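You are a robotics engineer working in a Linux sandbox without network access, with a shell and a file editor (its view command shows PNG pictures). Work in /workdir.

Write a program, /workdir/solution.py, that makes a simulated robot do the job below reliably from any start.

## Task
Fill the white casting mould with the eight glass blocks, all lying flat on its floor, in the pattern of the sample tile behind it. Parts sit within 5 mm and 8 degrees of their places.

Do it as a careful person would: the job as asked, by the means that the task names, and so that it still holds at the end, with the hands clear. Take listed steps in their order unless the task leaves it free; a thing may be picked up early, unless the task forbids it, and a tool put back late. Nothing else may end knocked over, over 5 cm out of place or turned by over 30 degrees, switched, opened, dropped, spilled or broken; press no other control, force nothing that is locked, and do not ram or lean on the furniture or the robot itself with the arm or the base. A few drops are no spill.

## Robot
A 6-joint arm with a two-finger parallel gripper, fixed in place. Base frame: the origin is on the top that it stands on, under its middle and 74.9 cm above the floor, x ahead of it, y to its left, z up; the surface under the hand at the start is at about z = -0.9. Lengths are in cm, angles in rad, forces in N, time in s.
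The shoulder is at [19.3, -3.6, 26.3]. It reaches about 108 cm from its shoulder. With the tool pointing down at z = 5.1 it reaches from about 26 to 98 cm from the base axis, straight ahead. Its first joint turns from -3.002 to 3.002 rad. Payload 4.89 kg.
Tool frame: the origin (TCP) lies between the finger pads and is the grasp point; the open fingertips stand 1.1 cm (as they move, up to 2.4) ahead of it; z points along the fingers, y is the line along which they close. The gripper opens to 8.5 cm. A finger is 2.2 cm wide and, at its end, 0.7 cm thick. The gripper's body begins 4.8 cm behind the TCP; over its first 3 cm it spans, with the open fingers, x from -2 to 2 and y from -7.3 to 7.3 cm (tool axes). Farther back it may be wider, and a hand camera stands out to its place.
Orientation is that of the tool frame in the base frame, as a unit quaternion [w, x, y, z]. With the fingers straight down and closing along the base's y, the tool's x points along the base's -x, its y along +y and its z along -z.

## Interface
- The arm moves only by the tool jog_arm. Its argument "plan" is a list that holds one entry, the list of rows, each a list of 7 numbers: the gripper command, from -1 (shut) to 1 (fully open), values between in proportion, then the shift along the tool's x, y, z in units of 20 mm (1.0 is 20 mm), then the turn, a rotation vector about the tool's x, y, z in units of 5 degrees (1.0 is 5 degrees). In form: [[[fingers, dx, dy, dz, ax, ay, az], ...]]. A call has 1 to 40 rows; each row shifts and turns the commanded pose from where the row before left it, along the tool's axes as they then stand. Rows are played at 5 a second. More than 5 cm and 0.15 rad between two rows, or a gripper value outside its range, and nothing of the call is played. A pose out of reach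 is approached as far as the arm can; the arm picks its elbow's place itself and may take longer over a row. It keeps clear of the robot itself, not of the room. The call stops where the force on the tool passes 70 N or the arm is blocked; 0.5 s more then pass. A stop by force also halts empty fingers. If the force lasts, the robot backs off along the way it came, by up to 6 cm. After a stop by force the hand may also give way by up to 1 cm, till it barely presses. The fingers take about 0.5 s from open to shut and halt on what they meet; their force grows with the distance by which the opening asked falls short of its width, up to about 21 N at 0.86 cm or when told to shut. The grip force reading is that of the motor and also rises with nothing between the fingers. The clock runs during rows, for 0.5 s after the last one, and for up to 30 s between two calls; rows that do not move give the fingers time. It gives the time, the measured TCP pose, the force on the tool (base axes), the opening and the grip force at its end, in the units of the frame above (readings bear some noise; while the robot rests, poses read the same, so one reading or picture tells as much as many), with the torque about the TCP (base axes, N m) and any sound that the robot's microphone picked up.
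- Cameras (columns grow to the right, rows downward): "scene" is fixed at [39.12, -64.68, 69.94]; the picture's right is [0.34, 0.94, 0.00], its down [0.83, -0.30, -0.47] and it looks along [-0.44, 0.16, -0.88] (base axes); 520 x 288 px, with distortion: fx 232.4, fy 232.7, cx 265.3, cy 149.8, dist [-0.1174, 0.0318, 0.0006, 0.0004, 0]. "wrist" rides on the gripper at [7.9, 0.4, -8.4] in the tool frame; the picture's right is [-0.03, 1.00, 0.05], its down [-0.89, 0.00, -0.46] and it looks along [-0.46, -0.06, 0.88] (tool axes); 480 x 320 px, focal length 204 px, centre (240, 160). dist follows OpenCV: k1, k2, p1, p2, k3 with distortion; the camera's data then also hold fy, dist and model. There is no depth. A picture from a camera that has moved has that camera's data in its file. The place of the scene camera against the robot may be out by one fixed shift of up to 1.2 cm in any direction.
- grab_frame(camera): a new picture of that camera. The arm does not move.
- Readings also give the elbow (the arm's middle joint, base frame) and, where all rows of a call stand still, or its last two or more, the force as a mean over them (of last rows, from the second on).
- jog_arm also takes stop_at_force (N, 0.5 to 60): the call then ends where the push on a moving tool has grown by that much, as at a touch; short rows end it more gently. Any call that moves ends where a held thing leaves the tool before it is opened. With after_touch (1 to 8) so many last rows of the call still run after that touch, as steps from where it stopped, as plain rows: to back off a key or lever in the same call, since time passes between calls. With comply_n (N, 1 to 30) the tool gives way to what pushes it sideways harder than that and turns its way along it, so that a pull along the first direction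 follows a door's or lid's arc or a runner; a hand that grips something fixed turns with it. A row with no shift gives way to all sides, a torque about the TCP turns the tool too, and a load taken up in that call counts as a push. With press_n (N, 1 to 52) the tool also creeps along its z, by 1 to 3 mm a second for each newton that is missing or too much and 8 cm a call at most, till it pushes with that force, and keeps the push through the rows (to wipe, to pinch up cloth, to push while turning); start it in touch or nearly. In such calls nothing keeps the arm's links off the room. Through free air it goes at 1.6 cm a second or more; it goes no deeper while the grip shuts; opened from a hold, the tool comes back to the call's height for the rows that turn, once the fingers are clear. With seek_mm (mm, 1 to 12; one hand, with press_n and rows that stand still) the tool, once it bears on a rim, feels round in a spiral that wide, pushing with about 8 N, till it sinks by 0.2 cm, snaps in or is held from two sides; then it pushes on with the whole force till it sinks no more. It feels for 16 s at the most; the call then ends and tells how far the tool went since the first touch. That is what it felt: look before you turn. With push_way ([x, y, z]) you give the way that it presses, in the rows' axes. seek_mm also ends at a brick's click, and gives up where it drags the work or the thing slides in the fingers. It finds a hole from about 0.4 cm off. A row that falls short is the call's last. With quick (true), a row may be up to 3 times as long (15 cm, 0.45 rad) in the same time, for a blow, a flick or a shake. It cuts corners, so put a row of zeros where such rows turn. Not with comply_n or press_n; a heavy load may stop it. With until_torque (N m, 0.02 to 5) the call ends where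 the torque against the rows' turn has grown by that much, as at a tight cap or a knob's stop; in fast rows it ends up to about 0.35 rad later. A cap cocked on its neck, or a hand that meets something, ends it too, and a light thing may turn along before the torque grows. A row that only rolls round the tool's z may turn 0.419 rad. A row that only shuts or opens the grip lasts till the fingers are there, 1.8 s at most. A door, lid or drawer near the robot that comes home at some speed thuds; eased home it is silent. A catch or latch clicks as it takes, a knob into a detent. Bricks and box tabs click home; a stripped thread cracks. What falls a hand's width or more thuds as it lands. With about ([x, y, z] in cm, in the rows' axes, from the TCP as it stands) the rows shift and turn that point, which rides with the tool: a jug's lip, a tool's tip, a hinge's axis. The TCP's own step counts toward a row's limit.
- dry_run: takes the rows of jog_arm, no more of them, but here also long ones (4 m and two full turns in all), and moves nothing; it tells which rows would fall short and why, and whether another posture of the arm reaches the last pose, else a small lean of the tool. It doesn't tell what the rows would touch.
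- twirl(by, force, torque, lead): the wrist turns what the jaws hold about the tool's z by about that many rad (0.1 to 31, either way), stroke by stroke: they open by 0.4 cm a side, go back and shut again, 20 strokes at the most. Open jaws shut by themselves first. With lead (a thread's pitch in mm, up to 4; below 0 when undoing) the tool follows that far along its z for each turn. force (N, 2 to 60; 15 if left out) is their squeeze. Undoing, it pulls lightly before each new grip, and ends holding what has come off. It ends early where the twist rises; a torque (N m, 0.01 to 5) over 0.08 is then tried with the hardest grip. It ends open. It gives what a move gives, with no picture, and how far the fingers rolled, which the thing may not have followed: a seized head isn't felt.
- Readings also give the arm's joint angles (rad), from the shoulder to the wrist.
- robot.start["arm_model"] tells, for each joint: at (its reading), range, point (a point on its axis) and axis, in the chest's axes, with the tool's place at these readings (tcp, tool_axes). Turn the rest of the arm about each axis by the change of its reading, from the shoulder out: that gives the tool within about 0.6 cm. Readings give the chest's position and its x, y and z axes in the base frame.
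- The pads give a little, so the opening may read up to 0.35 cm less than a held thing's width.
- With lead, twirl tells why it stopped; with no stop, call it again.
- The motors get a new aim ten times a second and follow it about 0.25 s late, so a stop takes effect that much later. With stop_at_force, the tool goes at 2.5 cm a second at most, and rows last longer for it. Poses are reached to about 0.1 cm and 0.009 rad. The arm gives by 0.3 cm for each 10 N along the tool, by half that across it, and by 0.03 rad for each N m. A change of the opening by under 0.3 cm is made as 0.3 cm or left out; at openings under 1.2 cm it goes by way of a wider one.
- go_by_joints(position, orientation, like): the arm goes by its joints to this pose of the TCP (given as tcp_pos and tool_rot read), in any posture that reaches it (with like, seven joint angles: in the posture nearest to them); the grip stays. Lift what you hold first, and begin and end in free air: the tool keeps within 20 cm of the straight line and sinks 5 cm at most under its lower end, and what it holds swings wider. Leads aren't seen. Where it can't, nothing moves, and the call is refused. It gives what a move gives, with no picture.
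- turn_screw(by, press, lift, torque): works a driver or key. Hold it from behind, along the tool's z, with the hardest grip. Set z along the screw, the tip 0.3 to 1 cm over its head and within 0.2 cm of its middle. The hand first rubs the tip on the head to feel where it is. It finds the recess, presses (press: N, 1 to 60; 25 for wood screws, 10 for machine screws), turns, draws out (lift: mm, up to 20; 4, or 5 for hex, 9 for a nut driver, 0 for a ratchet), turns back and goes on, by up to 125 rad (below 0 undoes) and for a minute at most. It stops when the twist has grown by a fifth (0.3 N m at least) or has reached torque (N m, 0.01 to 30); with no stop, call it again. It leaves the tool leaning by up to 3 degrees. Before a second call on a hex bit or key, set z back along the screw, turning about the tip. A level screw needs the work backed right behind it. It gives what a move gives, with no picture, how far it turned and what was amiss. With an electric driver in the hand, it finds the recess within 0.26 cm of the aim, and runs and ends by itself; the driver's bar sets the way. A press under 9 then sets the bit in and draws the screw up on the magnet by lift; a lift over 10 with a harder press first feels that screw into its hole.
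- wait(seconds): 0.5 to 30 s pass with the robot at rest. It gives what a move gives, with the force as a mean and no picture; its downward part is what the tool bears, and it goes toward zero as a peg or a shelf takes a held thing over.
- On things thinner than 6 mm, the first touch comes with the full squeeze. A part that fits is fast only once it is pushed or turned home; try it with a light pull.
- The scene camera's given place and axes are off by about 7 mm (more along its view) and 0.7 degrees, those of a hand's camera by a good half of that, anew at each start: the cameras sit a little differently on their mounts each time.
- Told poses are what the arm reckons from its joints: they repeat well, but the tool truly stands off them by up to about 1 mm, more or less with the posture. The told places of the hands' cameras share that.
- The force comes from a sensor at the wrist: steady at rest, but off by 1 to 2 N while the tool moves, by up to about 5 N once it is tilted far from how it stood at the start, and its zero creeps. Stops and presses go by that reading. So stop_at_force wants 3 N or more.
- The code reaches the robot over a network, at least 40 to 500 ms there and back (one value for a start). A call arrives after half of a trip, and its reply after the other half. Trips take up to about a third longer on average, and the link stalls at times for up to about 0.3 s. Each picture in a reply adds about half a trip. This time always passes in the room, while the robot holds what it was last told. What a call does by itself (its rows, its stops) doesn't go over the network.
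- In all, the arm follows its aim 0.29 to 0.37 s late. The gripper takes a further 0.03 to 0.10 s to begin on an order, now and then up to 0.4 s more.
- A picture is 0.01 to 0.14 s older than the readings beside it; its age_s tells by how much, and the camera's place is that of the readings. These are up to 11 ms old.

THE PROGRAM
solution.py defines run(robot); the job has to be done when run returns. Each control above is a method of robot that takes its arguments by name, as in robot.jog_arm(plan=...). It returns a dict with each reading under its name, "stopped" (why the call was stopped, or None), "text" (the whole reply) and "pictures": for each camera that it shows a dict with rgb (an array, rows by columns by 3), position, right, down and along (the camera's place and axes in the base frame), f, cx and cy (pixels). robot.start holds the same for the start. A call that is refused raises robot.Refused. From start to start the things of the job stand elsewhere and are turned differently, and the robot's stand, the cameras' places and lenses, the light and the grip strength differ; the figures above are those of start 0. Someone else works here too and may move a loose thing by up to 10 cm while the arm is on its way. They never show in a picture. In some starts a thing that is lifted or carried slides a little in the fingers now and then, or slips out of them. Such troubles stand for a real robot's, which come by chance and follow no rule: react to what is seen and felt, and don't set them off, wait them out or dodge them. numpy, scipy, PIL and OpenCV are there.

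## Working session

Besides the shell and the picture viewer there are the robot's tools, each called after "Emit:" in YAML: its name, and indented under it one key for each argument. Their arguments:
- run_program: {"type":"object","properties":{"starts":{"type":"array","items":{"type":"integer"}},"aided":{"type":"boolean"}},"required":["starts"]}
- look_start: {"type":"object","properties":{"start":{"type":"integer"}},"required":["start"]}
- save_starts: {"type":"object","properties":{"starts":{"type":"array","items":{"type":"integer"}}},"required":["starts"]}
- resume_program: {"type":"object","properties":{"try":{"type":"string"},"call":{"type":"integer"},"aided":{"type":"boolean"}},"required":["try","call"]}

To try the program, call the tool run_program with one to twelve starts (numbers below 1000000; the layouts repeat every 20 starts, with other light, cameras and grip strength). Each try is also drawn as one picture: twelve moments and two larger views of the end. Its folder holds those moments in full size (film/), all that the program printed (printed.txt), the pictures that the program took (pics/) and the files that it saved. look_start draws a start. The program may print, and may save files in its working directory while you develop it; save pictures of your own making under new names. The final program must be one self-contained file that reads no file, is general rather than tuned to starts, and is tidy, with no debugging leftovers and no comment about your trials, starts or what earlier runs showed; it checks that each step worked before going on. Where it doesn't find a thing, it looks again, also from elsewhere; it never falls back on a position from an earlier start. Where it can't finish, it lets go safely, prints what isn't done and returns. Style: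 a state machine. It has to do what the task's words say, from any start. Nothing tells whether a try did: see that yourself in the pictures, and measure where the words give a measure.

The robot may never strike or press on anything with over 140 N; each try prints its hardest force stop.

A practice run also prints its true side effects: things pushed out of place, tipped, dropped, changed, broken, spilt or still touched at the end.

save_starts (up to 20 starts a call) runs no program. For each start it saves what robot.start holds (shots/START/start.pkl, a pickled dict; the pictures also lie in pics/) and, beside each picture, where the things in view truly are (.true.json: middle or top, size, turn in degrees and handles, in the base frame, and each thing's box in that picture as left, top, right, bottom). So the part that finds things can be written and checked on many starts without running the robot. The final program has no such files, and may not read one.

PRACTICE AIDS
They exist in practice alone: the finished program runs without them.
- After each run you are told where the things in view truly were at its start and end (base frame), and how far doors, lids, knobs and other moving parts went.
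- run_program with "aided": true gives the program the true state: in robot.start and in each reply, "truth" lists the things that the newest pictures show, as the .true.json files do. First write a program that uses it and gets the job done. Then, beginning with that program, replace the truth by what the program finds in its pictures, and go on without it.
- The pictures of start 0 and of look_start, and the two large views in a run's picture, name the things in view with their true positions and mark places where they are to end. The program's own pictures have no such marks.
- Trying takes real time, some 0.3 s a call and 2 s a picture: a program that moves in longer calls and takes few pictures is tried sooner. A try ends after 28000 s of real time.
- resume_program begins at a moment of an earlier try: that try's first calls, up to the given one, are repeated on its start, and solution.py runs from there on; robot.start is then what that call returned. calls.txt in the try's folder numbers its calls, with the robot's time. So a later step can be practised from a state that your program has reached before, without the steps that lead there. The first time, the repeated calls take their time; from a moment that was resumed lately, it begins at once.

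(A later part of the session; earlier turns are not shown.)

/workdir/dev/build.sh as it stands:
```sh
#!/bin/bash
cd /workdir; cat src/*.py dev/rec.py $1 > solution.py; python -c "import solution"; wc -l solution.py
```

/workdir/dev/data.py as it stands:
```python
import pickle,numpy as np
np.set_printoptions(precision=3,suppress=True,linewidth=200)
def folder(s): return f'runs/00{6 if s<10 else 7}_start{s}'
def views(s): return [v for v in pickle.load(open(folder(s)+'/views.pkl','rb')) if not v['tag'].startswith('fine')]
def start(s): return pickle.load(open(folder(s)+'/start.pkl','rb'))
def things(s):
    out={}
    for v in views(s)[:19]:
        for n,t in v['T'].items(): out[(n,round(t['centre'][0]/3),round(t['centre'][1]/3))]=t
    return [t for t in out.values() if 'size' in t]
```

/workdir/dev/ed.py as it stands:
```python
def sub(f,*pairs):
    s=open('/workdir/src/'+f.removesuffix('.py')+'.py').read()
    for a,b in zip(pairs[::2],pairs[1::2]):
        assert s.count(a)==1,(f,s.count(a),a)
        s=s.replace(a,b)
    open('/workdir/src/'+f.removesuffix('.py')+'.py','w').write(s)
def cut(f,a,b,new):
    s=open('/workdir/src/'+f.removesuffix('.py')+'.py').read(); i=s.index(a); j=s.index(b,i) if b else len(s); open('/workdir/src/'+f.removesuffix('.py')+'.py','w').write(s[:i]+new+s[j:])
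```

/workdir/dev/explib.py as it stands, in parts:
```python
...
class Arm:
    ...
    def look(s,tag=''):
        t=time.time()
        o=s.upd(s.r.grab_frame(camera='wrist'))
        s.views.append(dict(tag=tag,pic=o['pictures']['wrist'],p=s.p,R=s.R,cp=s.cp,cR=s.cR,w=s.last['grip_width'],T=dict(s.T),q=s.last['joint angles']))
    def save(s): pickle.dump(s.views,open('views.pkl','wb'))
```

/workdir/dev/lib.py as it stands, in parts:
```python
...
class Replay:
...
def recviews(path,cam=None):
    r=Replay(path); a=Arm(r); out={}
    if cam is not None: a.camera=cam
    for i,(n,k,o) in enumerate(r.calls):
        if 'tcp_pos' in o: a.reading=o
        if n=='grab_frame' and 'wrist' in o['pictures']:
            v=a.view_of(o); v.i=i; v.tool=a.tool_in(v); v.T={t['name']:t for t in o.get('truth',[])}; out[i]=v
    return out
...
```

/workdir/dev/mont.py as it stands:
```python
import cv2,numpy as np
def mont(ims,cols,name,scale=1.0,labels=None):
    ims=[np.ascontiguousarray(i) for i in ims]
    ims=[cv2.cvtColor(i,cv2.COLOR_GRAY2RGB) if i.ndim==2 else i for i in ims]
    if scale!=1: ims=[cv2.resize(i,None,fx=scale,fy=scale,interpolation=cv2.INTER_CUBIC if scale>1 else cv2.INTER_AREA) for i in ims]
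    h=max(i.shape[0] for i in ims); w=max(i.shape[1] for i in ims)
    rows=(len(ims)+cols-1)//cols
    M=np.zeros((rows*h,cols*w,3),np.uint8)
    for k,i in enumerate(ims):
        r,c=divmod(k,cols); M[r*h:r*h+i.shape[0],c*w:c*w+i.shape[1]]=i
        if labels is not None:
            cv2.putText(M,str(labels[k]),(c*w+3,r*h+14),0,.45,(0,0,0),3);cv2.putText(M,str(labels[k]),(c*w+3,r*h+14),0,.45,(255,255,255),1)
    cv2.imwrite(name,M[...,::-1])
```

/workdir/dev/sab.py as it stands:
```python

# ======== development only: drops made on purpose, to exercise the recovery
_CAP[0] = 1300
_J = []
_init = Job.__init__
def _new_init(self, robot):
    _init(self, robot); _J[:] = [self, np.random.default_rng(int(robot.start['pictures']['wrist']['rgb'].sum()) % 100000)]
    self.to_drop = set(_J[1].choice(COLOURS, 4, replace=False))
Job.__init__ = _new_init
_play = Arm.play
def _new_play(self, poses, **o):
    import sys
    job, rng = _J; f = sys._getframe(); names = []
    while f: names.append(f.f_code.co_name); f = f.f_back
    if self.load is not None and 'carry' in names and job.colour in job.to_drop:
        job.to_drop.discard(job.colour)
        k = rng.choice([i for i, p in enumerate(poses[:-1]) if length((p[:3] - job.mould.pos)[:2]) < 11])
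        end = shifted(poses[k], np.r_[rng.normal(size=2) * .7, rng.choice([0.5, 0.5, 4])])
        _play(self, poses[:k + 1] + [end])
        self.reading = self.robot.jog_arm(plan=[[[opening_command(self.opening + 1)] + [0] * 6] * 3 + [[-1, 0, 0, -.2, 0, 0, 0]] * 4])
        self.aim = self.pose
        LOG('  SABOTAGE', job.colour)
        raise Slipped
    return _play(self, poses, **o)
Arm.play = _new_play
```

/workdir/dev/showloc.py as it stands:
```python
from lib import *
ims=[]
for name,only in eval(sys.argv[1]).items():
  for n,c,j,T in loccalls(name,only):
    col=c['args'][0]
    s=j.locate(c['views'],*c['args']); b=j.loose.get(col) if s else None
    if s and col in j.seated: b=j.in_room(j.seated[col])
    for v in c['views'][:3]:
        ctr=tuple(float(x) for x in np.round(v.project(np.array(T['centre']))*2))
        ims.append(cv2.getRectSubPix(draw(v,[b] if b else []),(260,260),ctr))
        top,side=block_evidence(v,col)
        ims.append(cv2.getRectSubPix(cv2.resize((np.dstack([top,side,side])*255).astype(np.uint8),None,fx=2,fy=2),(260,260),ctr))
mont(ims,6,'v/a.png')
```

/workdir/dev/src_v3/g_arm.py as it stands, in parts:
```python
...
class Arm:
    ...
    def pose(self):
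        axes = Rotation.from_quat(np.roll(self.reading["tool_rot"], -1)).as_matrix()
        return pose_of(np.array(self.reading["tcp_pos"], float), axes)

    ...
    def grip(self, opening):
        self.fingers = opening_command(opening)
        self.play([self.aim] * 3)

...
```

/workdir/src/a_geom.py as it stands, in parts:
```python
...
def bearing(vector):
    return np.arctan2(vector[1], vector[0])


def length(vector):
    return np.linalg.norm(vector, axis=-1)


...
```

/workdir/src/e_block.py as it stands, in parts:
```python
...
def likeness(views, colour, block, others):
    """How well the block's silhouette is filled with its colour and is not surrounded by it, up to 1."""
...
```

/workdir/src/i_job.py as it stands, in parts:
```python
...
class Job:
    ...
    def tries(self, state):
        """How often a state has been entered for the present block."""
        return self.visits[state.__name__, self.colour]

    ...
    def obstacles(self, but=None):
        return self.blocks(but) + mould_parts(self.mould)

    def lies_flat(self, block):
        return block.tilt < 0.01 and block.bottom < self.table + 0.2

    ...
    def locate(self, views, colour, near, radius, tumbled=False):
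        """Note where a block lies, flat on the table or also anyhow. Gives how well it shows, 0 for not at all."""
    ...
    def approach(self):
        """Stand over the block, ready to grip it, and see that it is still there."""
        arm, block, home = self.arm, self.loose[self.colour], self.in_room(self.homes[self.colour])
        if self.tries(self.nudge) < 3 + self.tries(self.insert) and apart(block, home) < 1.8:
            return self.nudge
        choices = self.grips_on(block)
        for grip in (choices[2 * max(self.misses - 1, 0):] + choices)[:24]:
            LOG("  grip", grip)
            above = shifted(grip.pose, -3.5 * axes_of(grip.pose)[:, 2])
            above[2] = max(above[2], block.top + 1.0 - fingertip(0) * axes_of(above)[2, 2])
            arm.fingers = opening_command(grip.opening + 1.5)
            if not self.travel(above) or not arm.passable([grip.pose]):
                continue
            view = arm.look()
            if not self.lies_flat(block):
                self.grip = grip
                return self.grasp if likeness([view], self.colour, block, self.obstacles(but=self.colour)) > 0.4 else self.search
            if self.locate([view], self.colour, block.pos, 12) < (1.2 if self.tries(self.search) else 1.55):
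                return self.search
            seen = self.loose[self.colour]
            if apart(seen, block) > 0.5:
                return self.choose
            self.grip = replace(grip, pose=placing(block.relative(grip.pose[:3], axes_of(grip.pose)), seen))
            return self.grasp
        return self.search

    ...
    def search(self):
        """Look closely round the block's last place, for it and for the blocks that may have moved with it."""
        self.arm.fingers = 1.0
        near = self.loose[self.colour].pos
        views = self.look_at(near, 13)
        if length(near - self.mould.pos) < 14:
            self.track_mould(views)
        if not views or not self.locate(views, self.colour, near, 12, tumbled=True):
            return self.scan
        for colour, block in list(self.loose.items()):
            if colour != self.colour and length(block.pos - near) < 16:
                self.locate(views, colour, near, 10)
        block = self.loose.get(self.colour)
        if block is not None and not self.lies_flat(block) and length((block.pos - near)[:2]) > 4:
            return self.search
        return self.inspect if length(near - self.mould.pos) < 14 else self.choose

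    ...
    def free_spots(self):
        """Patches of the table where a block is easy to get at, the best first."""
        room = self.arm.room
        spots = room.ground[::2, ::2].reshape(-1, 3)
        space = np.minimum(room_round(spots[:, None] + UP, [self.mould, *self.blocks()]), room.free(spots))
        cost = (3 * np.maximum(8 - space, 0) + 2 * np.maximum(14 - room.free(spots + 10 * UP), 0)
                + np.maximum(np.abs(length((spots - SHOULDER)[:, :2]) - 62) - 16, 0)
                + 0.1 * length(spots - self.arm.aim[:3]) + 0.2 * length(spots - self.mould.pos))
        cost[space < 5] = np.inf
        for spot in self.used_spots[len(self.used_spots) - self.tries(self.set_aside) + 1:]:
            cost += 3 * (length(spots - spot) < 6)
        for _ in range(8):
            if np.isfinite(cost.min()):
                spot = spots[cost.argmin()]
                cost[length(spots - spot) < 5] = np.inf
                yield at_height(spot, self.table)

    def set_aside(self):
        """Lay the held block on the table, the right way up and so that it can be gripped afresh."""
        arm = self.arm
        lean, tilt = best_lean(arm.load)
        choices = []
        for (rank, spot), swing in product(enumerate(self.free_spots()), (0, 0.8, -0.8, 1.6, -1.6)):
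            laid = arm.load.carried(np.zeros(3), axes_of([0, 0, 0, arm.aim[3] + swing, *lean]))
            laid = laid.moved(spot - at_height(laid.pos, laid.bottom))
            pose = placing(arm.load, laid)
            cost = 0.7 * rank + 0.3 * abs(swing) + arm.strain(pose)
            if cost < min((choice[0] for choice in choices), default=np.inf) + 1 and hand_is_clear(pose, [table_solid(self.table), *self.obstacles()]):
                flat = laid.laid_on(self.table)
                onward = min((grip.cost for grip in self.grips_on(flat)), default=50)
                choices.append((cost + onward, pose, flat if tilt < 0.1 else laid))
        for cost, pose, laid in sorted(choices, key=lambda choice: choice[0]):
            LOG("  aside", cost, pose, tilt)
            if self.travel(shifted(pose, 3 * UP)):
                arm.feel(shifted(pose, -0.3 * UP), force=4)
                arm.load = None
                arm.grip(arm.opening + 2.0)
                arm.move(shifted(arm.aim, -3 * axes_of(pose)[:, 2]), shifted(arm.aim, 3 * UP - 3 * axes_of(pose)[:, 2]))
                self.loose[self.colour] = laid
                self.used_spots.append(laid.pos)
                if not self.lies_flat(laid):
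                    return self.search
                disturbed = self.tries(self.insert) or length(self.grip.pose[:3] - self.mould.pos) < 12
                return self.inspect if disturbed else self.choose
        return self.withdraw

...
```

View /workdir/v/a.png

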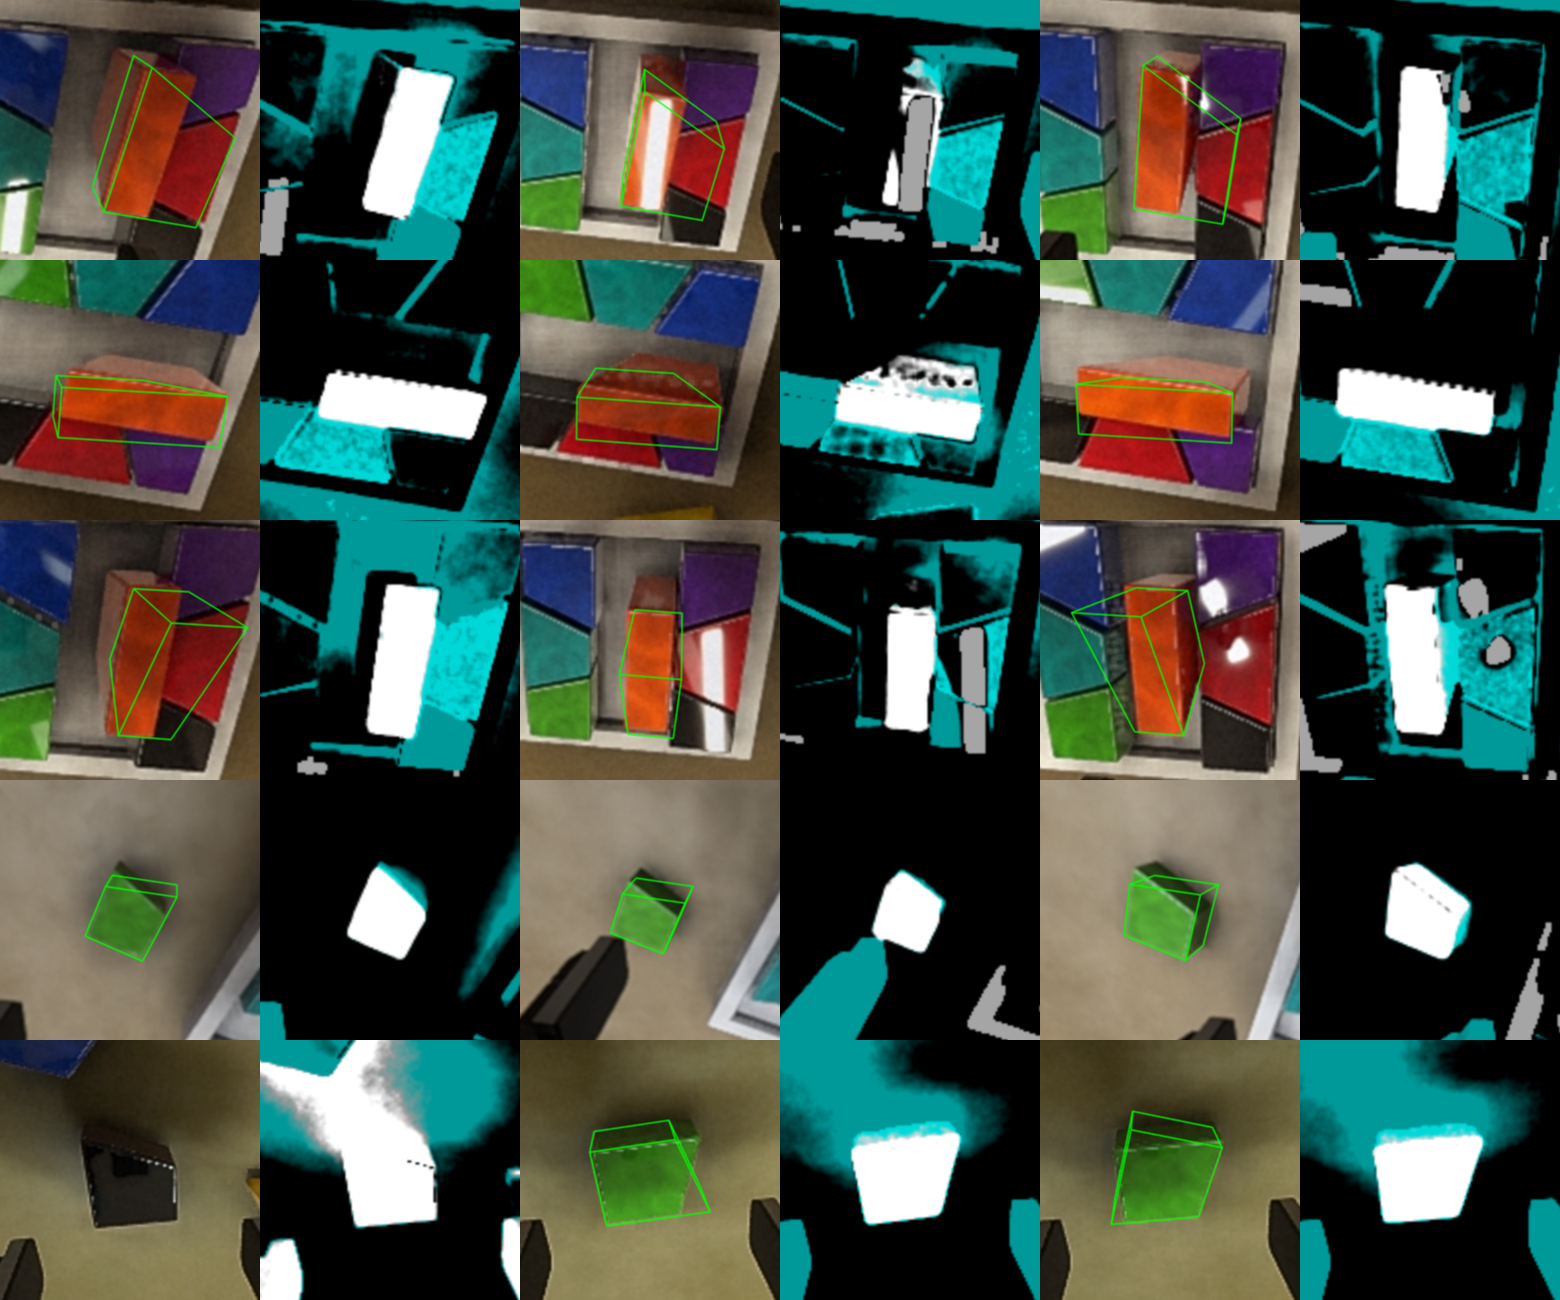

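```bash
cd /workdir/dev && sed -i 's/top,side=block_evidence(v,col)/top,side,flank=block_evidence(v,col)/; s/top,side,side/top,side,flank/' showloc.py && cat > e_tmp.py <<'E'
from ed import *
sub('i_job','''                if not self.lies_flat(laid):
                    return self.search
                disturbed = self.tries(self.insert) or length(self.grip.pose[:3] - self.mould.pos) < 12
                return self.inspect if disturbed else self.choose
''','''                troubled = self.tries(self.search) or self.tries(self.carry) or self.grip.held.tilt < 3
                return self.search if troubled else self.choose
''','''                self.locate(views, colour, near, 10)
''','''                self.locate(views, colour, block.pos, 8, tumbled=not self.lies_flat(block))
''','''        return self.inspect if length(near - self.mould.pos) < 14 else self.choose''',
'''        return self.inspect if length(near - self.mould.pos) < 14 or self.tries(self.set_aside) else self.choose''',
'''            if not self.lies_flat(block):
                self.grip = grip
                return self.grasp if likeness([view], self.colour, block, self.obstacles(but=self.colour)) > 0.4 else self.search
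''','''            if not self.lies_flat(block) or self.tries(self.search) > self.tries(self.grasp) + 2:
                self.grip = grip
                still_there = likeness([view], self.colour, block, self.obstacles(but=self.colour)) > 0.4
                return self.grasp if still_there else self.search
''','''                + 0.1 * length(spots - self.arm.aim[:3])''','''                + 8 * np.maximum(np.abs(bearing(spots.T)) - 1.3, 0)
                + 0.1 * length(spots - self.arm.aim[:3])''')
sub('i_job','or self.tries(self.carry) or self.grip.held.tilt < 3','or self.tries(self.carry) or not self.lies_flat(laid)')
E
python e_tmp.py; cd ..; cat dev/t_block.py; dev/build.sh dev/sab.py; cat dev/sum.py
```

```text
from lib import *
E=[];E2=[];ims=[];lab=[]
for s in range(int(sys.argv[1]),20,int(sys.argv[2])):
    V,m=load(s); H=block_homes(TRUEPAT,m); t0=time.time()
    S=V[2:17:2]; m0=m.moved(at_height(np.array(V[0].T['casting mould']['centre'])-m.pos,0))
    for c in COLOURS:
        b,sup=find_block(S,c,H[c],at_height(m.pos,m.bottom),45,[],True)
        if b is None: print('none survey',s,c); continue
        T=V[16].T[c+' glass block']
        e=[*(bboxc(b)-T['centre'])[:2],wrap(np.degrees(b.yaw)-T['yaw'],360),sup]; E.append(e)
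        if length(np.array(e[:2]))>.3 or abs(e[2])>4 or sup<1.4: print('survey',s,c,np.array(e))
    t1=time.time()
    for v in V[-6:]:
      for c in COLOURS:
        T=v.T[c+' glass block']; tb=replace(H[c],pos=np.array(T['centre']),rot=turn(np.radians(T['yaw'])*UP))
        if not v.covers(v.project(tb.corners()),2).all() or (v.mask([tb])&v.mask(v.hand)).any() or length(v.eye-tb.pos)>28: continue
        b,sup=find_block([v],c,H[c],at_height(tb.pos+[1,1,0],m.bottom),10,[],True)
        if b is None: print('none',s,c); continue
        e=[*(bboxc(b)-T['centre'])[:2],wrap(np.degrees(b.yaw)-T['yaw'],360),sup]; E2.append(e)
        if length(np.array(e[:2]))>.22 or abs(e[2])>2 or sup<1.4: print('close',s,c,np.array(e)); ims.append(draw(v,[b],3,crop=300)); lab.append(f'{s} {c} {sup:.2f}')
print(t1-t0)
for e in (E,E2): print(len(e),np.percentile(np.abs(e),[1,50,95],axis=0))
if ims: mont(ims[:24],6,'v/a.png',1,lab)
1822 solution.py
import sys,glob,pickle,re,collections
import numpy as np
np.set_printoptions(precision=2,suppress=True,linewidth=200)
P=dict(blue=(2.4,1.9),teal=(5.8,1.9),green=(9.7,1.9),orange=(3.5,6),yellow=(8.3,6),purple=(2.2,10.1),red=(6,10.1),black=(9.8,10.1))
for d in sorted(sum((glob.glob(f'/workdir/runs/{a}*') for a in sys.argv[1:]),[]),key=lambda d:(d.split('_start')[0],int(re.findall(r'start(\d+)',d)[0]))):
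    try: L=open(d+'/log.txt').read().split('\n')
    except OSError: print(d,'no log'); continue
    st=collections.Counter(l.split()[1] for l in L if l[:1].isdigit())
    seat=[float(l.split()[-1]) for l in L if l.startswith('  gauge T')]
    pat=[max(map(float,re.findall(r'[\d.]+',l))) for l in L if l.startswith('  pattern')]
    base=dict(find_mould=1,survey=1,read_sample=1,take_stock=1,measure_mould=1,approach=8,grasp=8,carry=8,insert=8,inspect=8,gauge=8,withdraw=1)
    s=d.split('/')[-1]+' '+' '.join(f'{k}:{v}' for k,v in st.items() if k!='choose' and v!=base.get(k))+f' pat{pat} proud {sum(l.startswith("  gauge False") for l in L)}'
    if seat: s+=' gauge %.2f..%.2f'%(min(seat),max(seat))+' KEY'*any(l.startswith('  KEY') for l in L)
    start,calls=pickle.load(open(d+'/rec.pkl','rb')); T={}
    for n,k,o in calls:
        for t in o.get('truth',[]) if n=='grab_frame' else []: T[t['name']]=t
    if T:
        m=T['casting mould']; k=m['size'][0]/15.2; b=[T[c+' glass block'] for c in P]
        y=m['yaw']+90*round((b[6]['yaw']-m['yaw'])/90); a=np.radians(y); R=np.array([[np.cos(a),-np.sin(a)],[np.sin(a),np.cos(a)]])
        e=[np.linalg.norm((np.array(t['centre'][:2])-m['centre'][:2])@R-(np.array(P[c])-6)*k) for c,t in zip(P,b)]
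        s+=' | err %.2f yaw %d tilt %d dz %.1f'%(max(e),max(abs((t['yaw']-y+180)%360-180) for t in b),max(t['tilt'] for t in b),np.ptp([t['centre'][2] for t in b]))
    print(s,'#%d'%len(calls))
```

Emit:
run_program:
  starts: [21,35,24,26,31,33]
  aided: true

```text
start 21: the program ran to its end; ended at 872 s after 664 calls; force stops 0; side effects: none; picture: runs/016_start21/film.png
truly, at the start (base frame, cm): casting mould middle [39.8, -50.4, 1.1], turned 48.0 degrees; blue glass block middle [29.2, -25.5, 1.0], turned 28.0 degrees; teal glass block middle [54.8, -63.6, 1.0], turned 76.0 degrees; green glass block middle [20.1, -33.5, 1.0], turned -74.0 degrees; orange glass block middle [52.4, -76.2, 1.0], turned 25.0 degrees; yellow glass block middle [37.9, -29.8, 1.0], turned -71.0 degrees; purple glass block middle [26.7, -64.9, 1.0], turned 105.0 degrees; red glass block middle [46.7, -64.9, 1.0], turned -158.0 degrees; black glass block middle [44.4, -23.4, 1.0], turned -175.0 degrees; clay pot middle [27.5, -7.5, 2.3], turned -85.0 degrees; pen pot middle [58.3, -11.2, 4.9], turned 77.0 degrees; sample board middle [64.1, -45.2, 8.5], turned -57.0 degrees; blue glass puck middle [41.5, 1.4, 0.9], turned -47.0 degrees
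truly, at the end (base frame, cm): casting mould middle [39.8, -50.4, 1.1], turned 48.0 degrees; blue glass block middle [34.2, -51.0, 2.4], turned -43.0 degrees; teal glass block middle [36.8, -53.4, 2.4], turned -42.0 degrees; green glass block middle [39.7, -56.1, 2.4], turned -42.0 degrees; orange glass block middle [37.8, -48.6, 2.4], turned -42.0 degrees; yellow glass block middle [41.5, -52.0, 2.4], turned -42.0 degrees; purple glass block middle [39.8, -44.6, 2.4], turned -42.0 degrees; red glass block middle [42.8, -47.4, 2.4], turned -42.0 degrees; black glass block middle [45.6, -50.0, 2.4], turned -42.0 degrees; sample board middle [64.1, -45.2, 8.5], turned -57.0 degrees; kitchen roll middle [29.0, -81.8, 11.4], turned -35.0 degrees; powder stock jar middle [60.1, -88.8, 5.7], turned -25.0 degrees
All eight blocks lie in the mould.

start 35: the program ran to its end; ended at 961 s after 640 calls; force stops 0; side effects: none; picture: runs/016_start35/film.png
truly, at the start (base frame, cm): casting mould middle [18.1, -64.7, 0.9], turned -68.0 degrees; blue glass block middle [23.2, -36.3, 0.8], turned -37.0 degrees; teal glass block middle [39.3, -83.1, 0.8], turned 53.0 degrees; green glass block middle [22.1, -45.8, 0.8], turned 5.0 degrees; orange glass block middle [16.0, -99.2, 0.8], turned -81.0 degrees; yellow glass block middle [28.9, -48.6, 0.8], turned -76.0 degrees; purple glass block middle [13.0, -80.4, 0.8], turned 147.0 degrees; red glass block middle [26.9, -83.2, 0.8], turned 88.0 degrees; black glass block middle [50.0, -51.5, 0.8], turned 163.0 degrees; pen pot middle [58.9, -39.9, 4.7], turned 91.0 degrees; blue glass puck middle [38.7, -18.8, 0.7], turned -92.0 degrees; clay pot middle [26.0, -18.8, 2.1], turned -85.0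 degrees; sample board middle [42.4, -66.3, 7.9], turned -66.0 degrees; support bar middle [27.4, -8.5, 0.5], turned -3.0 degrees; support bar middle [29.0, -3.4, 0.5], turned -2.0 degrees
truly, at the end (base frame, cm): casting mould middle [18.0, -64.7, 0.9], turned -68.0 degrees; blue glass block middle [12.9, -63.0, 2.1], turned -68.0 degrees; teal glass block middle [14.2, -66.2, 2.1], turned -67.0 degrees; green glass block middle [15.6, -69.6, 2.1], turned -68.0 degrees; orange glass block middle [17.1, -62.5, 2.1], turned -67.0 degrees; yellow glass block middle [18.8, -66.8, 2.1], turned -67.0 degrees; purple glass block middle [20.3, -59.7, 2.1], turned -68.0 degrees; red glass block middle [21.8, -63.5, 2.1], turned -68.0 degrees; black glass block middle [23.1, -66.7, 2.1], turned -68.0 degrees; sample board middle [42.4, -66.3, 7.9], turned -66.0 degrees; kitchen roll middle [-1.4, -86.8, 11.3], turned -36.0 degrees
truly, parts that move: small spray bottle trigger turns from 0 (shut) to 20 (open) degrees: -0 at the start, -0 to -0 on the way, -0 at the end
All eight blocks lie in the mould.

start 24: the program ran to its end; ended at 49 s after 60 calls; force stops 0; side effects: none; picture: runs/016_start24/film.png
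truly, at the start (base frame, cm): casting mould middle [32.6, -58.8, 0.3], turned -80.0 degrees; blue glass block middle [34.1, -43.2, 0.2], turned 16.0 degrees; teal glass block middle [46.8, -75.9, 0.2], turned 122.0 degrees; green glass block middle [16.9, -56.1, 0.2], turned 22.0 degrees; orange glass block middle [44.4, -90.2, 0.2], turned -119.0 degrees; yellow glass block middle [43.4, -50.0, 0.2], turned -77.0 degrees; purple glass block middle [13.7, -73.5, 0.2], turned -92.0 degrees; red glass block middle [36.0, -74.7, 0.2], turned -51.0 degrees; black glass block middle [44.5, -38.7, 0.2], turned -174.0 degrees; kitchen roll middle [3.3, -95.3, 10.6], turned -149.0 degrees
truly, at the end (base frame, cm): casting mould middle [32.6, -58.8, 0.3], turned -80.0 degrees; blue glass block middle [34.1, -43.2, 0.2], turned 16.0 degrees; orange glass block middle [44.4, -90.2, 0.2], turned -119.0 degrees; yellow glass block middle [43.4, -50.0, 0.2], turned -77.0 degrees; black glass block middle [44.5, -38.7, 0.2], turned -174.0 degrees; sample board middle [57.0, -58.3, 7.3], turned -72.0 degrees; pen pot middle [60.0, -28.8, 4.4], turned 65.0 degrees
Not done; not in place: red, orange, yellow, green, teal, blue, purple, black

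start 26: the program ran to its end; ended at 1057 s after 707 calls; force stops 0; side effects: none; picture: runs/016_start26/film.png
truly, at the start (base frame, cm): casting mould middle [25.6, -63.8, 0.8], turned -94.0 degrees; blue glass block middle [39.0, -36.6, 0.7], turned -66.0 degrees; teal glass block middle [42.0, -82.4, 0.7], turned 98.0 degrees; green glass block middle [9.8, -52.1, 0.7], turned -84.0 degrees; orange glass block middle [36.5, -92.1, 0.7], turned 39.0 degrees; yellow glass block middle [28.0, -47.3, 0.7], turned -119.0 degrees; purple glass block middle [12.3, -69.0, 0.7], turned -51.0 degrees; red glass block middle [29.3, -80.2, 0.7], turned -102.0 degrees; black glass block middle [38.3, -49.9, 0.7], turned 163.0 degrees; powder stock jar middle [-7.3, -59.8, 5.3], turned -17.0 degrees
truly, at the end (base frame, cm): casting mould middle [25.5, -63.9, 0.8], turned -94.0 degrees; blue glass block middle [21.3, -59.8, 2.1], turned -94.0 degrees; teal glass block middle [21.1, -63.4, 2.1], turned -94.0 degrees; green glass block middle [20.8, -67.6, 2.1], turned -94.0 degrees; orange glass block middle [25.6, -61.2, 2.1], turned -94.0 degrees; yellow glass block middle [25.2, -66.1, 2.1], turned -94.0 degrees; purple glass block middle [30.2, -60.1, 2.1], turned -94.0 degrees; red glass block middle [29.9, -64.2, 2.1], turned -94.0 degrees; black glass block middle [29.6, -68.3, 2.1], turned -93.0 degrees; sample board middle [50.0, -63.6, 8.5], turned -76.0 degrees; powder stock jar middle [-7.3, -59.8, 5.3], turned -17.0 degrees; kitchen roll middle [56.9, -87.2, 11.0], turned 15.0 degrees
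truly, parts that move: small spray bottle trigger turns from 0 (shut) to 20 (open) degrees: -0 at the start, -0 to -0 on the way, -0 at the end
All eight blocks lie in the mould.

start 31: the program ran to its end; ended at 39 s after 73 calls; force stops 0; side effects: none; picture: runs/016_start31/film.png
truly, at the start (base frame, cm): casting mould middle [23.5, -64.5, 1.0], turned -102.0 degrees; blue glass block middle [31.9, -39.5, 0.9], turned -52.0 degrees; teal glass block middle [30.4, -80.5, 0.9], turned 54.0 degrees; green glass block middle [17.7, -48.0, 0.9], turned -106.0 degrees; orange glass block middle [37.6, -93.8, 0.9], turned -58.0 degrees; yellow glass block middle [42.1, -59.2, 0.9], turned -70.0 degrees; purple glass block middle [21.4, -82.8, 0.9], turned -130.0 degrees; red glass block middle [36.7, -68.7, 0.9], turned 127.0 degrees; black glass block middle [45.6, -44.5, 0.9], turned 142.0 degrees; kitchen roll middle [1.6, -68.9, 11.4], turned 124.0 degrees
truly, at the end (base frame, cm): casting mould middle [23.5, -64.5, 1.0], turned -102.0 degrees; blue glass block middle [31.9, -39.5, 0.9], turned -52.0 degrees; teal glass block middle [30.4, -80.5, 0.9], turned 54.0 degrees; green glass block middle [17.7, -48.0, 0.9], turned -106.0 degrees; orange glass block middle [37.6, -93.8, 0.9], turned -58.0 degrees; yellow glass block middle [42.1, -59.2, 0.9], turned -70.0 degrees; purple glass block middle [21.4, -82.8, 0.9], turned -130.0 degrees; red glass block middle [36.7, -68.7, 0.9], turned 127.0 degrees; black glass block middle [45.6, -44.5, 0.9], turned 142.0 degrees; kitchen roll middle [1.6, -68.9, 11.4], turned 124.0 degrees
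Not done; not in place: red, orange, yellow, green, teal, blue, purple, black

start 33: the program ran to its end; ended at 751 s after 547 calls; force stops 0; side effects: none; picture: runs/016_start33/film.png
truly, at the start (base frame, cm): casting mould middle [15.6, -63.7, 1.1], turned -121.0 degrees; blue glass block middle [22.4, -30.0, 1.0], turned 44.0 degrees; teal glass block middle [32.2, -78.8, 1.0], turned 41.0 degrees; green glass block middle [5.8, -51.2, 1.0], turned -143.0 degrees; orange glass block middle [1.6, -92.8, 1.0], turned -140.0 degrees; yellow glass block middle [20.0, -44.1, 1.0], turned -50.0 degrees; purple glass block middle [1.2, -62.9, 1.0], turned -169.0 degrees; red glass block middle [9.6, -83.5, 1.0], turned -116.0 degrees; black glass block middle [28.1, -44.1, 1.0], turned 149.0 degrees; small spray bottle middle [-13.8, -59.1, 10.5], turned -46.0 degrees; sample board middle [35.9, -63.6, 8.1], turned -87.0 degrees
truly, at the end (base frame, cm): casting mould middle [15.6, -63.8, 1.1], turned -120.0 degrees; blue glass block middle [13.9, -58.7, 2.3], turned -120.0 degrees; teal glass block middle [12.2, -61.6, 2.3], turned -120.0 degrees; green glass block middle [10.2, -65.0, 2.3], turned -120.0 degrees; orange glass block middle [16.7, -62.0, 2.3], turned -120.0 degrees; yellow glass block middle [14.5, -65.9, 2.3], turned -120.0 degrees; purple glass block middle [21.0, -62.6, 2.3], turned -120.0 degrees; red glass block middle [19.1, -65.9, 2.3], turned -120.0 degrees; black glass block middle [17.2, -69.2, 2.3], turned -120.0 degrees; sample board middle [35.9, -63.6, 8.1], turned -87.0 degrees; small spray bottle middle [-13.8, -59.1, 10.5], turned -46.0 degrees
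truly, parts that move: small spray bottle trigger turns from 0 (shut) to 20 (open) degrees: -0 at the start, -0 to -0 on the way, -0 at the end
All eight blocks lie in the mould.
```

```bash
cd /workdir; cp -r src dev/src_016; python dev/sum.py 016; cut -c1-200 runs/016_start24/log.txt; cut -c1-200 runs/016_start31/log.txt | head -60
```

```text
016_start21 read_sample:2 study_sample:1 approach:21 grasp:20 carry:13 lost:4 search:11 inspect:20 set_aside:7 insert:9 gauge:10 nudge:2 pat[0.16, 0.09] proud 0 gauge -0.02..0.01 | err 0.25 yaw 1 tilt 0 dz 0.0 #664
016_start24 read_sample:11 pat[] proud 0 | err 35.89 yaw 158 tilt 0 dz 0.0 #60
016_start26 study_sample:1 approach:23 grasp:23 carry:12 lost:6 search:15 inspect:19 set_aside:11 insert:7 pat[0.06, 0.11] proud 0 gauge -0.04..-0.02 | err 0.24 yaw 1 tilt 0 dz 0.0 #707
016_start31 find_mould:9 pat[] proud 0 | err 35.03 yaw 140 tilt 0 dz 0.0 #73
016_start33 study_sample:1 approach:17 grasp:16 carry:11 lost:4 search:9 inspect:16 set_aside:5 insert:7 gauge:9 nudge:2 pat[0.07, 0.07] proud 0 gauge -0.02..0.01 | err 0.31 yaw 0 tilt 0 dz 0.0 #547
016_start35 read_sample:2 study_sample:1 approach:21 grasp:18 carry:13 inspect:17 gauge:9 lost:5 search:12 scan:1 set_aside:5 nudge:1 pat[0.07, 0.06] proud 0 gauge -0.03..-0.00 | err 0.33 yaw 1 tilt 0 dz 0.0 #640
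0.00 find_mould None   #0
6.20 survey None   #4
  survey 9 (32.62 -58.83 0.17 1.75 14.52) 1.00 [-0.05 -0.   -0.03  0.01 -0.   -0.  ]
25.60 read_sample None   #29
  tile 0.38 2.12 [ 47.93 -59.7    5.21] -78.86 72.60 34.24
33.50 read_sample None   #32
  tile 0.16 2.04 [ 45.23 -44.97   4.65] -63.50 78.44 35.86
35.00 read_sample None   #35
  tile 0.38 2.24 [ 41.96 -43.96  12.47] -78.24 84.29 29.27
36.50 read_sample None   #38
  tile 0.36 1.97 [ 47.74 -56.26   7.85] -47.02 33.63 33.74
38.00 read_sample None   #41
  tile 0.25 1.04 [ 49.13 -41.76   7.51] -66.26 52.78 34.41
39.90 read_sample None   #44
  tile 0.34 1.26 [ 43.33 -48.23   7.79] -85.81 56.04 31.91
41.40 read_sample None   #47
  tile 0.20 1.39 [ 43.28 -42.79   9.1 ] -54.10 64.92 32.48
42.90 read_sample None   #50
  tile 0.28 1.18 [ 46.97 -45.57   5.49] -62.72 64.62 35.59
44.40 read_sample None   #53
  tile 0.55 1.73 [ 50.18 -59.9    6.57] -81.38 69.08 36.30
45.90 read_sample None   #56
  tile 0.31 2.50 [ 42.76 -39.38   9.65] -73.35 76.58 31.94
47.80 read_sample None   #59
47.80 withdraw None   #59
0.00 find_mould None   #0
  KEY out of reach, approached as far as the arm can row 1 (row 1: the arm would meet the robot's body; short by 1.0 cm and 0.0 rad)
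  DRY would fall short: row 1, 2, 3, 4, 5, 6, 7, 8 (row 1: the arm would meet the robot's body; short by 7.3 cm and 0.0 rad; another pos
  DRY would fall short: row 1, 2, 3, 4, 5, 6, 7, 8 (row 1: the arm would meet the robot's body; short by 7.3 cm and 0.0 rad; another pos
  DRY would fall short: row 1, 2, 3, 4, 5, 6, 7, 8 (row 1: the arm would meet the robot's body; short by 7.3 cm and 0.0 rad; another pos
  DRY would fall short: row 1, 2, 3, 4, 5, 6, 7, 8, 9 (row 1: the arm would meet the robot's body; short by 7.3 cm and 0.0 rad; another 
  DRY would fall short: row 1, 2, 3, 4, 5, 6, 7, 8 (row 1: the arm would meet the robot's body; short by 7.3 cm and 0.0 rad; another pos
  DRY would fall short: row 1, 2, 3 (row 1: the arm would meet the robot's body; short by 7.3 cm and 0.0 rad; another posture of the arm
  DRY would fall short: row 1, 2, 3, 4, 5, 6, 7, 8, 9 (row 1: the arm would meet the robot's body; short by 10.7 cm and 0.0 rad; another
  DRY would fall short: row 1, 2, 3, 4, 5, 6, 7, 8 (row 1: the arm would meet the robot's body; short by 7.3 cm and 0.0 rad; another pos
1.10 find_mould None   #9
  KEY out of reach, approached as far as the arm can row 1 (row 1: the arm would meet the robot's body; short by 2.9 cm and 0.0 rad)
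  DRY would fall short: row 1, 2, 3, 4 (row 1: the arm would meet the robot's body; short by 7.3 cm and 0.0 rad; another posture of the 
  DRY would fall short: row 1, 2, 3 (row 1: the arm would meet the robot's body; short by 7.3 cm and 0.0 rad; another posture of the arm
  DRY would fall short: row 1, 2, 3 (row 1: the arm would meet the robot's body; short by 7.3 cm and 0.0 rad; another posture of the arm
  DRY would fall short: row 1, 2, 3 (row 1: the arm would meet the robot's body; short by 7.3 cm and 0.0 rad; another posture of the arm
  DRY would fall short: row 1, 2, 3, 4 (row 1: the arm would meet the robot's body; short by 7.3 cm and 0.0 rad; another posture of the 
  DRY would fall short: row 1 (row 1: the arm would meet the robot's body; short by 7.3 cm and 0.0 rad; another posture of the arm reach
  DRY would fall short: row 1, 2, 3, 4 (row 1: the arm would meet the robot's body; short by 10.7 cm and 0.0 rad; another posture of the
  DRY would fall short: row 1, 2, 3, 4 (row 1: the arm would meet the robot's body; short by 7.3 cm and 0.0 rad; another posture of the 
5.70 find_mould None   #19
  KEY out of reach, approached as far as the arm can row 1 (row 1: the arm would meet the robot's body; short by 2.9 cm and 0.0 rad)
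10.70 find_mould None   #21
  KEY out of reach, approached as far as the arm can row 1 (row 1: the arm would meet the robot's body; short by 2.9 cm and 0.0 rad)
  DRY would fall short: row 1, 2, 3, 4, 5, 6, 7, 8, 9, 10, 11, 12, 13 (row 1: the arm would meet the robot's body; short by 7.3 cm and 0
  DRY would fall short: row 1, 2, 3, 4, 5, 6, 7, 8, 9, 10, 11, 12 (row 1: the arm would meet the robot's body; short by 7.3 cm and 0.0 r
  DRY would fall short: row 1, 2, 3, 4, 5, 6, 7, 8, 9, 10, 11, 12 (row 1: the arm would meet the robot's body; short by 7.3 cm and 0.0 r
  DRY would fall short: row 1, 2, 3, 4, 5, 6, 7, 8, 9, 10, 11, 12 (row 1: the arm would meet the robot's body; short by 7.3 cm and 0.0 r
  DRY would fall short: row 1, 2, 3, 4, 5, 6, 7, 8, 9, 10, 11, 12, 13 (row 1: the arm would meet the robot's body; short by 7.3 cm and 0
  DRY would fall short: row 1, 2 (row 1: the arm would meet the robot's body; short by 7.3 cm and 0.0 rad; another posture of the arm re
  DRY would fall short: row 1, 2, 3, 4, 5, 6, 7, 8, 9, 10, 11, 12, 13 (row 1: the arm would meet the robot's body; short by 10.7 cm and 
  DRY would fall short: row 1, 2, 3, 4, 5, 6, 7, 8, 9, 10, 11, 12, 13 (row 1: the arm would meet the robot's body; short by 7.3 cm and 0
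13.10 find_mould None   #31
  KEY out of reach, approached as far as the arm can row 1 (row 1: the arm would meet the robot's body; short by 2.9 cm and 0.0 rad)
  DRY would fall short: row 1, 2, 3, 4, 5, 6, 7, 8, 9, 10, 11 (row 1: the arm would meet the robot's body; short by 7.3 cm and 0.0 rad; 
  DRY would fall short: row 1, 2, 3, 4, 5, 6, 7, 8, 9, 10, 11 (row 1: the arm would meet the robot's body; short by 7.3 cm and 0.0 rad; 
  DRY would fall short: row 1, 2, 3, 4, 5, 6, 7, 8, 9, 10, 11 (row 1: the arm would meet the robot's body; short by 7.3 cm and 0.0 rad; 
  DRY would fall short: row 1, 2, 3, 4, 5, 6, 7, 8, 9, 10, 11 (row 1: the arm would meet the robot's body; short by 7.3 cm and 0.0 rad; 
  DRY would fall short: row 1, 2, 3, 4, 5, 6, 7, 8, 9, 10, 11 (row 1: the arm would meet the robot's body; short by 7.3 cm and 0.0 rad; 
  DRY would fall short: row 1, 2 (row 1: the arm would meet the robot's body; short by 7.3 cm and 0.0 rad; another posture of the arm re
  DRY would fall short: row 1, 2, 3, 4, 5, 6, 7, 8, 9, 10, 11 (row 1: the arm would meet the robot's body; short by 10.7 cm and 0.0 rad;
  DRY would fall short: row 1, 2, 3, 4, 5, 6, 7, 8, 9, 10, 11, 12 (row 1: the arm would meet the robot's body; short by 7.3 cm and 0.0 r
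17.90 find_mould None   #41
  KEY out of reach, approached as far as the arm can row 1 (row 1: the arm would meet the robot's body; short by 2.9 cm and 0.0 rad)
  DRY would fall short: row 1, 2, 3, 4, 5, 6, 7, 8, 9 (row 1: the arm would meet the robot's body; short by 7.3 cm and 0.0 rad; no clear
  DRY would fall short: row 1, 2, 3, 4, 5, 6, 7, 8, 9 (row 1: the arm would meet the robot's body; short by 7.3 cm and 0.0 rad; no clear
  DRY would fall short: row 1, 2, 3, 4, 5, 6, 7, 8, 9 (row 1: the arm would meet the robot's body; short by 7.3 cm and 0.0 rad; no clear
  DRY would fall short: row 1, 2, 3, 4, 5, 6, 7, 8, 9 (row 1: the arm would meet the robot's body; short by 7.3 cm and 0.0 rad; no clear
  DRY would fall short: row 1, 2, 3, 4, 5, 6, 7, 8, 9 (row 1: the arm would meet the robot's body; short by 7.3 cm and 0.0 rad; no clear
  DRY would fall short: row 1, 2, 5, 6, 7, 8, 9 (row 1: the arm would meet the robot's body; short by 7.3 cm and 0.0 rad; no clear postu
  DRY would fall short: row 1, 2, 3, 4, 5, 6, 7, 8, 9 (row 1: the arm would meet the robot's body; short by 10.7 cm and 0.0 rad; no clea
  DRY would fall short: row 1, 2, 3, 4, 5, 6, 7, 8, 9, 10 (row 1: the arm would meet the robot's body; short by 7.3 cm and 0.0 rad; no c
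23.00 find_mould None   #51
  KEY out of reach, approached as far as the arm can row 1 (row 1: the arm would meet the robot's body; short by 2.9 cm and 0.0 rad)
  DRY would fall short: row 1, 2, 3, 4, 5, 6, 7 (row 1: the arm would meet the robot's body; short by 7.3 cm and 0.0 rad; no clear postu
  DRY would fall short: row 1, 2, 3, 4, 5, 6, 7 (row 1: the arm would meet the robot's body; short by 7.3 cm and 0.0 rad; no clear postu
  DRY would fall short: row 1, 2, 3, 4, 5, 6, 7 (row 1: the arm would meet the robot's body; short by 7.3 cm and 0.0 rad; no clear postu
  DRY would fall short: row 1, 2, 3, 4, 5, 6, 7 (row 1: the arm would meet the robot's body; short by 7.3 cm and 0.0 rad; no clear postu
  DRY would fall short: row 1, 2, 3, 4, 5, 6, 7 (row 1: the arm would meet the robot's body; short by 7.3 cm and 0.0 rad; no clear postu
  DRY would fall short: row 1, 2, 4, 5, 6, 7 (row 1: the arm would meet the robot's body; short by 7.3 cm and 0.0 rad; no clear posture 
```

```bash
cd /workdir; cat > dev/t.py <<'E'
from lib import *
r=Replay('016_start31')
print({k:v for k,v in r.start.items() if k not in('pictures','truth','text','arm_model')})
for n,k,o in r.calls[:2]+r.calls[9:10]+r.calls[19:23]:
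    print(n,np.array(k.get('plan',[[0]])[0])[:3],o['text'][:700].replace('\n',' | '))
for d in sorted(glob.glob('runs/01[356]*')):
    s=Replay(d[5:]).start; print(d,s['tcp_pos'],s['joint angles'])
E
python dev/t.py
```

```text
{'stopped': None, 'clock': 0.0, 'tcp_pos': [-22.02, -74.38, 21.72], 'tool_rot': [-0.001, -0.001, 1.0, 0.0], 'ft_force': [0.0, 0.0, 0.0], 'moment': [0.0, 0.0, 0.0], 'grip_width': 8.51, 'finger_force': 0.1, 'joint angles': [-2.1, 0.799, 0.0, 1.031, 1.829, 1.573, -2.101], 'elbow': [-8.79, -26.59, 56.0], 'chest position': [0.01, 0.01, 26.3], 'chest axes': [[1.0, -0.0002, 0.0], [0.0002, 1.0, 0.0], [0.0, 0.0, 1.0]]}
jog_arm [[ 1.    0.    0.   -1.28  0.    0.    0.  ]
 [ 1.    0.    0.   -1.28  0.    0.    0.  ]
 [ 1.    0.    0.   -1.28  0.    0.    0.  ]] clock: 1.1 | tcp_pos: [-21.97, -74.38, 23.3] | tool_rot: [-0.001, -0.001, 1.0, 0.0] | ft_force: [0.0, -0.2, -0.8] | moment: [0.02, 0.01, 0.01] | grip_width: 8.51 | finger_force: 0.0 | joint angles: [-2.1, 0.787, 0.0, 1.011, 1.798, 1.573, -2.101] | elbow: [-8.6, -26.39, 56.29] | out of reach, approached as far as the arm can: row 1 (row 1: the arm would meet the robot's body; short by 1.0 cm and 0.0 rad) | joints allow a turn about the tool's z of: [5.061, -0.873] | chest position: [0.01, 0.01, 26.3] | chest axes: [[1.0, 0.0, 0.0], [0.0, 1.0, 0.0], [0.0, 0.0, 1.0]]
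dry_run [[ 1.    0.01  0.   -3.65  0.    0.    0.  ]
 [ 1.   -3.97  0.79 -0.12  0.   -0.   -0.  ]
 [ 1.   -3.97  0.79 -0.12  0.   -0.   -0.  ]] would fall short: row 1, 2, 3, 4, 5, 6, 7, 8 (row 1: the arm would meet the robot's body; short by 7.3 cm and 0.0 rad; another posture of the arm reaches the last pose)
jog_arm [[ 1.    0.    0.   -1.45  0.    0.    0.  ]
 [ 1.    0.    0.   -1.45  0.    0.    0.  ]
 [ 1.    0.    0.   -1.45  0.    0.    0.  ]] clock: 5.7 | tcp_pos: [-21.97, -74.38, 23.3] | tool_rot: [-0.001, -0.001, 1.0, 0.0] | ft_force: [-0.3, 0.4, -1.3] | moment: [-0.06, -0.03, 0.01] | grip_width: 8.51 | finger_force: 0.0 | joint angles: [-2.1, 0.787, 0.0, 1.011, 1.798, 1.573, -2.101] | elbow: [-8.6, -26.39, 56.29] | out of reach, approached as far as the arm can: row 1 (row 1: the arm would meet the robot's body; short by 2.9 cm and 0.0 rad) | joints allow a turn about the tool's z of: [5.061, -0.873] | chest position: [0.01, 0.01, 26.3] | chest axes: [[1.0, 0.0, 0.0], [0.0, 1.0, 0.0], [0.0, 0.0, 1.0]]
jog_arm [[ 1.    0.    0.   -1.45  0.    0.    0.  ]
 [ 1.    0.    0.   -1.45  0.    0.    0.  ]
 [ 1.    0.    0.   -1.45  0.    0.    0.  ]] clock: 10.7 | tcp_pos: [-21.97, -74.38, 23.3] | tool_rot: [-0.001, -0.001, 1.0, 0.0] | ft_force: [0.1, 0.1, -0.7] | moment: [-0.01, 0.02, 0.01] | grip_width: 8.51 | finger_force: 0.1 | joint angles: [-2.1, 0.787, 0.0, 1.011, 1.798, 1.573, -2.101] | elbow: [-8.6, -26.39, 56.29] | out of reach, approached as far as the arm can: row 1 (row 1: the arm would meet the robot's body; short by 2.9 cm and 0.0 rad) | joints allow a turn about the tool's z of: [5.061, -0.873] | chest position: [0.01, 0.01, 26.3] | chest axes: [[1.0, 0.0, 0.0], [0.0, 1.0, 0.0], [0.0, 0.0, 1.0]]
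grab_frame [0] taken
jog_arm [[ 1.    0.    0.   -1.45  0.    0.    0.  ]
 [ 1.    0.    0.   -1.45  0.    0.    0.  ]
 [ 1.    0.    0.   -1.45  0.    0.    0.  ]] clock: 13.1 | tcp_pos: [-21.97, -74.38, 23.3] | tool_rot: [-0.001, -0.001, 1.0, 0.0] | ft_force: [0.1, 0.1, -0.7] | moment: [-0.02, 0.01, 0.01] | grip_width: 8.51 | finger_force: 0.0 | joint angles: [-2.1, 0.787, 0.0, 1.011, 1.798, 1.573, -2.101] | elbow: [-8.6, -26.39, 56.29] | out of reach, approached as far as the arm can: row 1 (row 1: the arm would meet the robot's body; short by 2.9 cm and 0.0 rad) | joints allow a turn about the tool's z of: [5.061, -0.873] | chest position: [0.01, 0.01, 26.3] | chest axes: [[1.0, 0.0, 0.0], [0.0, 1.0, 0.0], [0.0, 0.0, 1.0]]
dry_run [[ 1.    0.01  0.   -3.65  0.    0.    0.  ]
 [ 1.    0.    0.    0.    0.07 -0.34  5.14]
 [ 1.    0.    0.    0.    0.22 -0.34  5.14]] would fall short: row 1, 2, 3, 4, 5, 6, 7, 8, 9, 10, 11, 12, 13 (row 1: the arm would meet the robot's body; short by 7.3 cm and 0.0 rad; another posture of the arm reaches the last pose)
runs/013_start10 [60.35, -16.4, 32.96] [-0.532, 0.178, 0.0, 1.676, 1.855, 1.571, -0.532]
runs/013_start11 [43.62, -43.38, 24.07] [-1.091, 0.274, 0.0, 1.801, 2.075, 1.571, -1.093]
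runs/013_start12 [51.07, -23.88, 31.7] [-0.752, 0.051, 0.0, 1.854, 1.906, 1.571, -0.752]
runs/013_start13 [26.19, -51.34, 27.3] [-1.442, 0.188, 0.0, 1.819, 2.007, 1.571, -1.442]
runs/013_start14 [14.12, -46.7, 29.97] [-1.686, -0.021, 0.0, 1.974, 1.953, 1.571, -1.686]
runs/013_start15 [-3.12, -55.99, 33.31] [-1.97, 0.175, 0.0, 1.672, 1.847, 1.571, -1.972]
runs/013_start16 [36.48, -26.37, 26.45] [-1.052, -0.166, 0.0, 2.201, 2.035, 1.571, -1.052]
runs/013_start17 [3.27, -45.06, 25.41] [-1.932, -0.024, 0.0, 2.107, 2.079, 1.571, -1.932]
runs/013_start18 [63.58, -9.31, 32.42] [-0.393, 0.218, 0.0, 1.642, 1.859, 1.571, -0.393]
runs/013_start19 [59.78, -3.24, 35.31] [-0.312, 0.094, 0.0, 1.71, 1.806, 1.571, -0.312]
runs/015_start21 [38.73, -26.29, 31.11] [-1.002, -0.171, 0.0, 2.075, 1.904, 1.571, -1.002]
runs/015_start22 [26.78, -40.39, 23.21] [-1.395, 0.012, 0.0, 2.136, 2.149, 1.571, -1.395]
runs/015_start23 [52.31, 4.68, 32.09] [-0.192, -0.061, 0.0, 1.955, 1.894, 1.571, -0.19]
runs/015_start28 [20.32, -45.66, 33.17] [-1.552, -0.037, 0.0, 1.902, 1.864, 1.571, -1.552]
runs/015_start29 [46.77, -36.52, 26.5] [-0.977, 0.188, 0.0, 1.841, 2.028, 1.569, -0.977]
runs/015_start35 [43.73, -33.77, 28.42] [-0.998, 0.073, 0.0, 1.92, 1.991, 1.571, -0.998]
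runs/016_start21 [38.73, -26.29, 31.11] [-1.002, -0.171, 0.0, 2.075, 1.904, 1.571, -1.002]
runs/016_start24 [-11.68, -76.71, 33.4] [-1.969, 0.731, 0.0, 0.848, 1.58, 1.571, -1.967]
runs/016_start26 [-8.77, -77.09, 27.99] [-1.932, 0.735, 0.0, 0.979, 1.717, 1.571, -1.932]
runs/016_start31 [-22.02, -74.38, 21.72] [-2.1, 0.799, 0.0, 1.031, 1.829, 1.573, -2.101]
runs/016_start33 [2.16, -55.67, 33.63] [-1.881, 0.152, 0.0, 1.691, 1.841, 1.571, -1.881]
runs/016_start35 [43.73, -33.77, 28.42] [-0.998, 0.073, 0.0, 1.92, 1.991, 1.571, -0.998]
```

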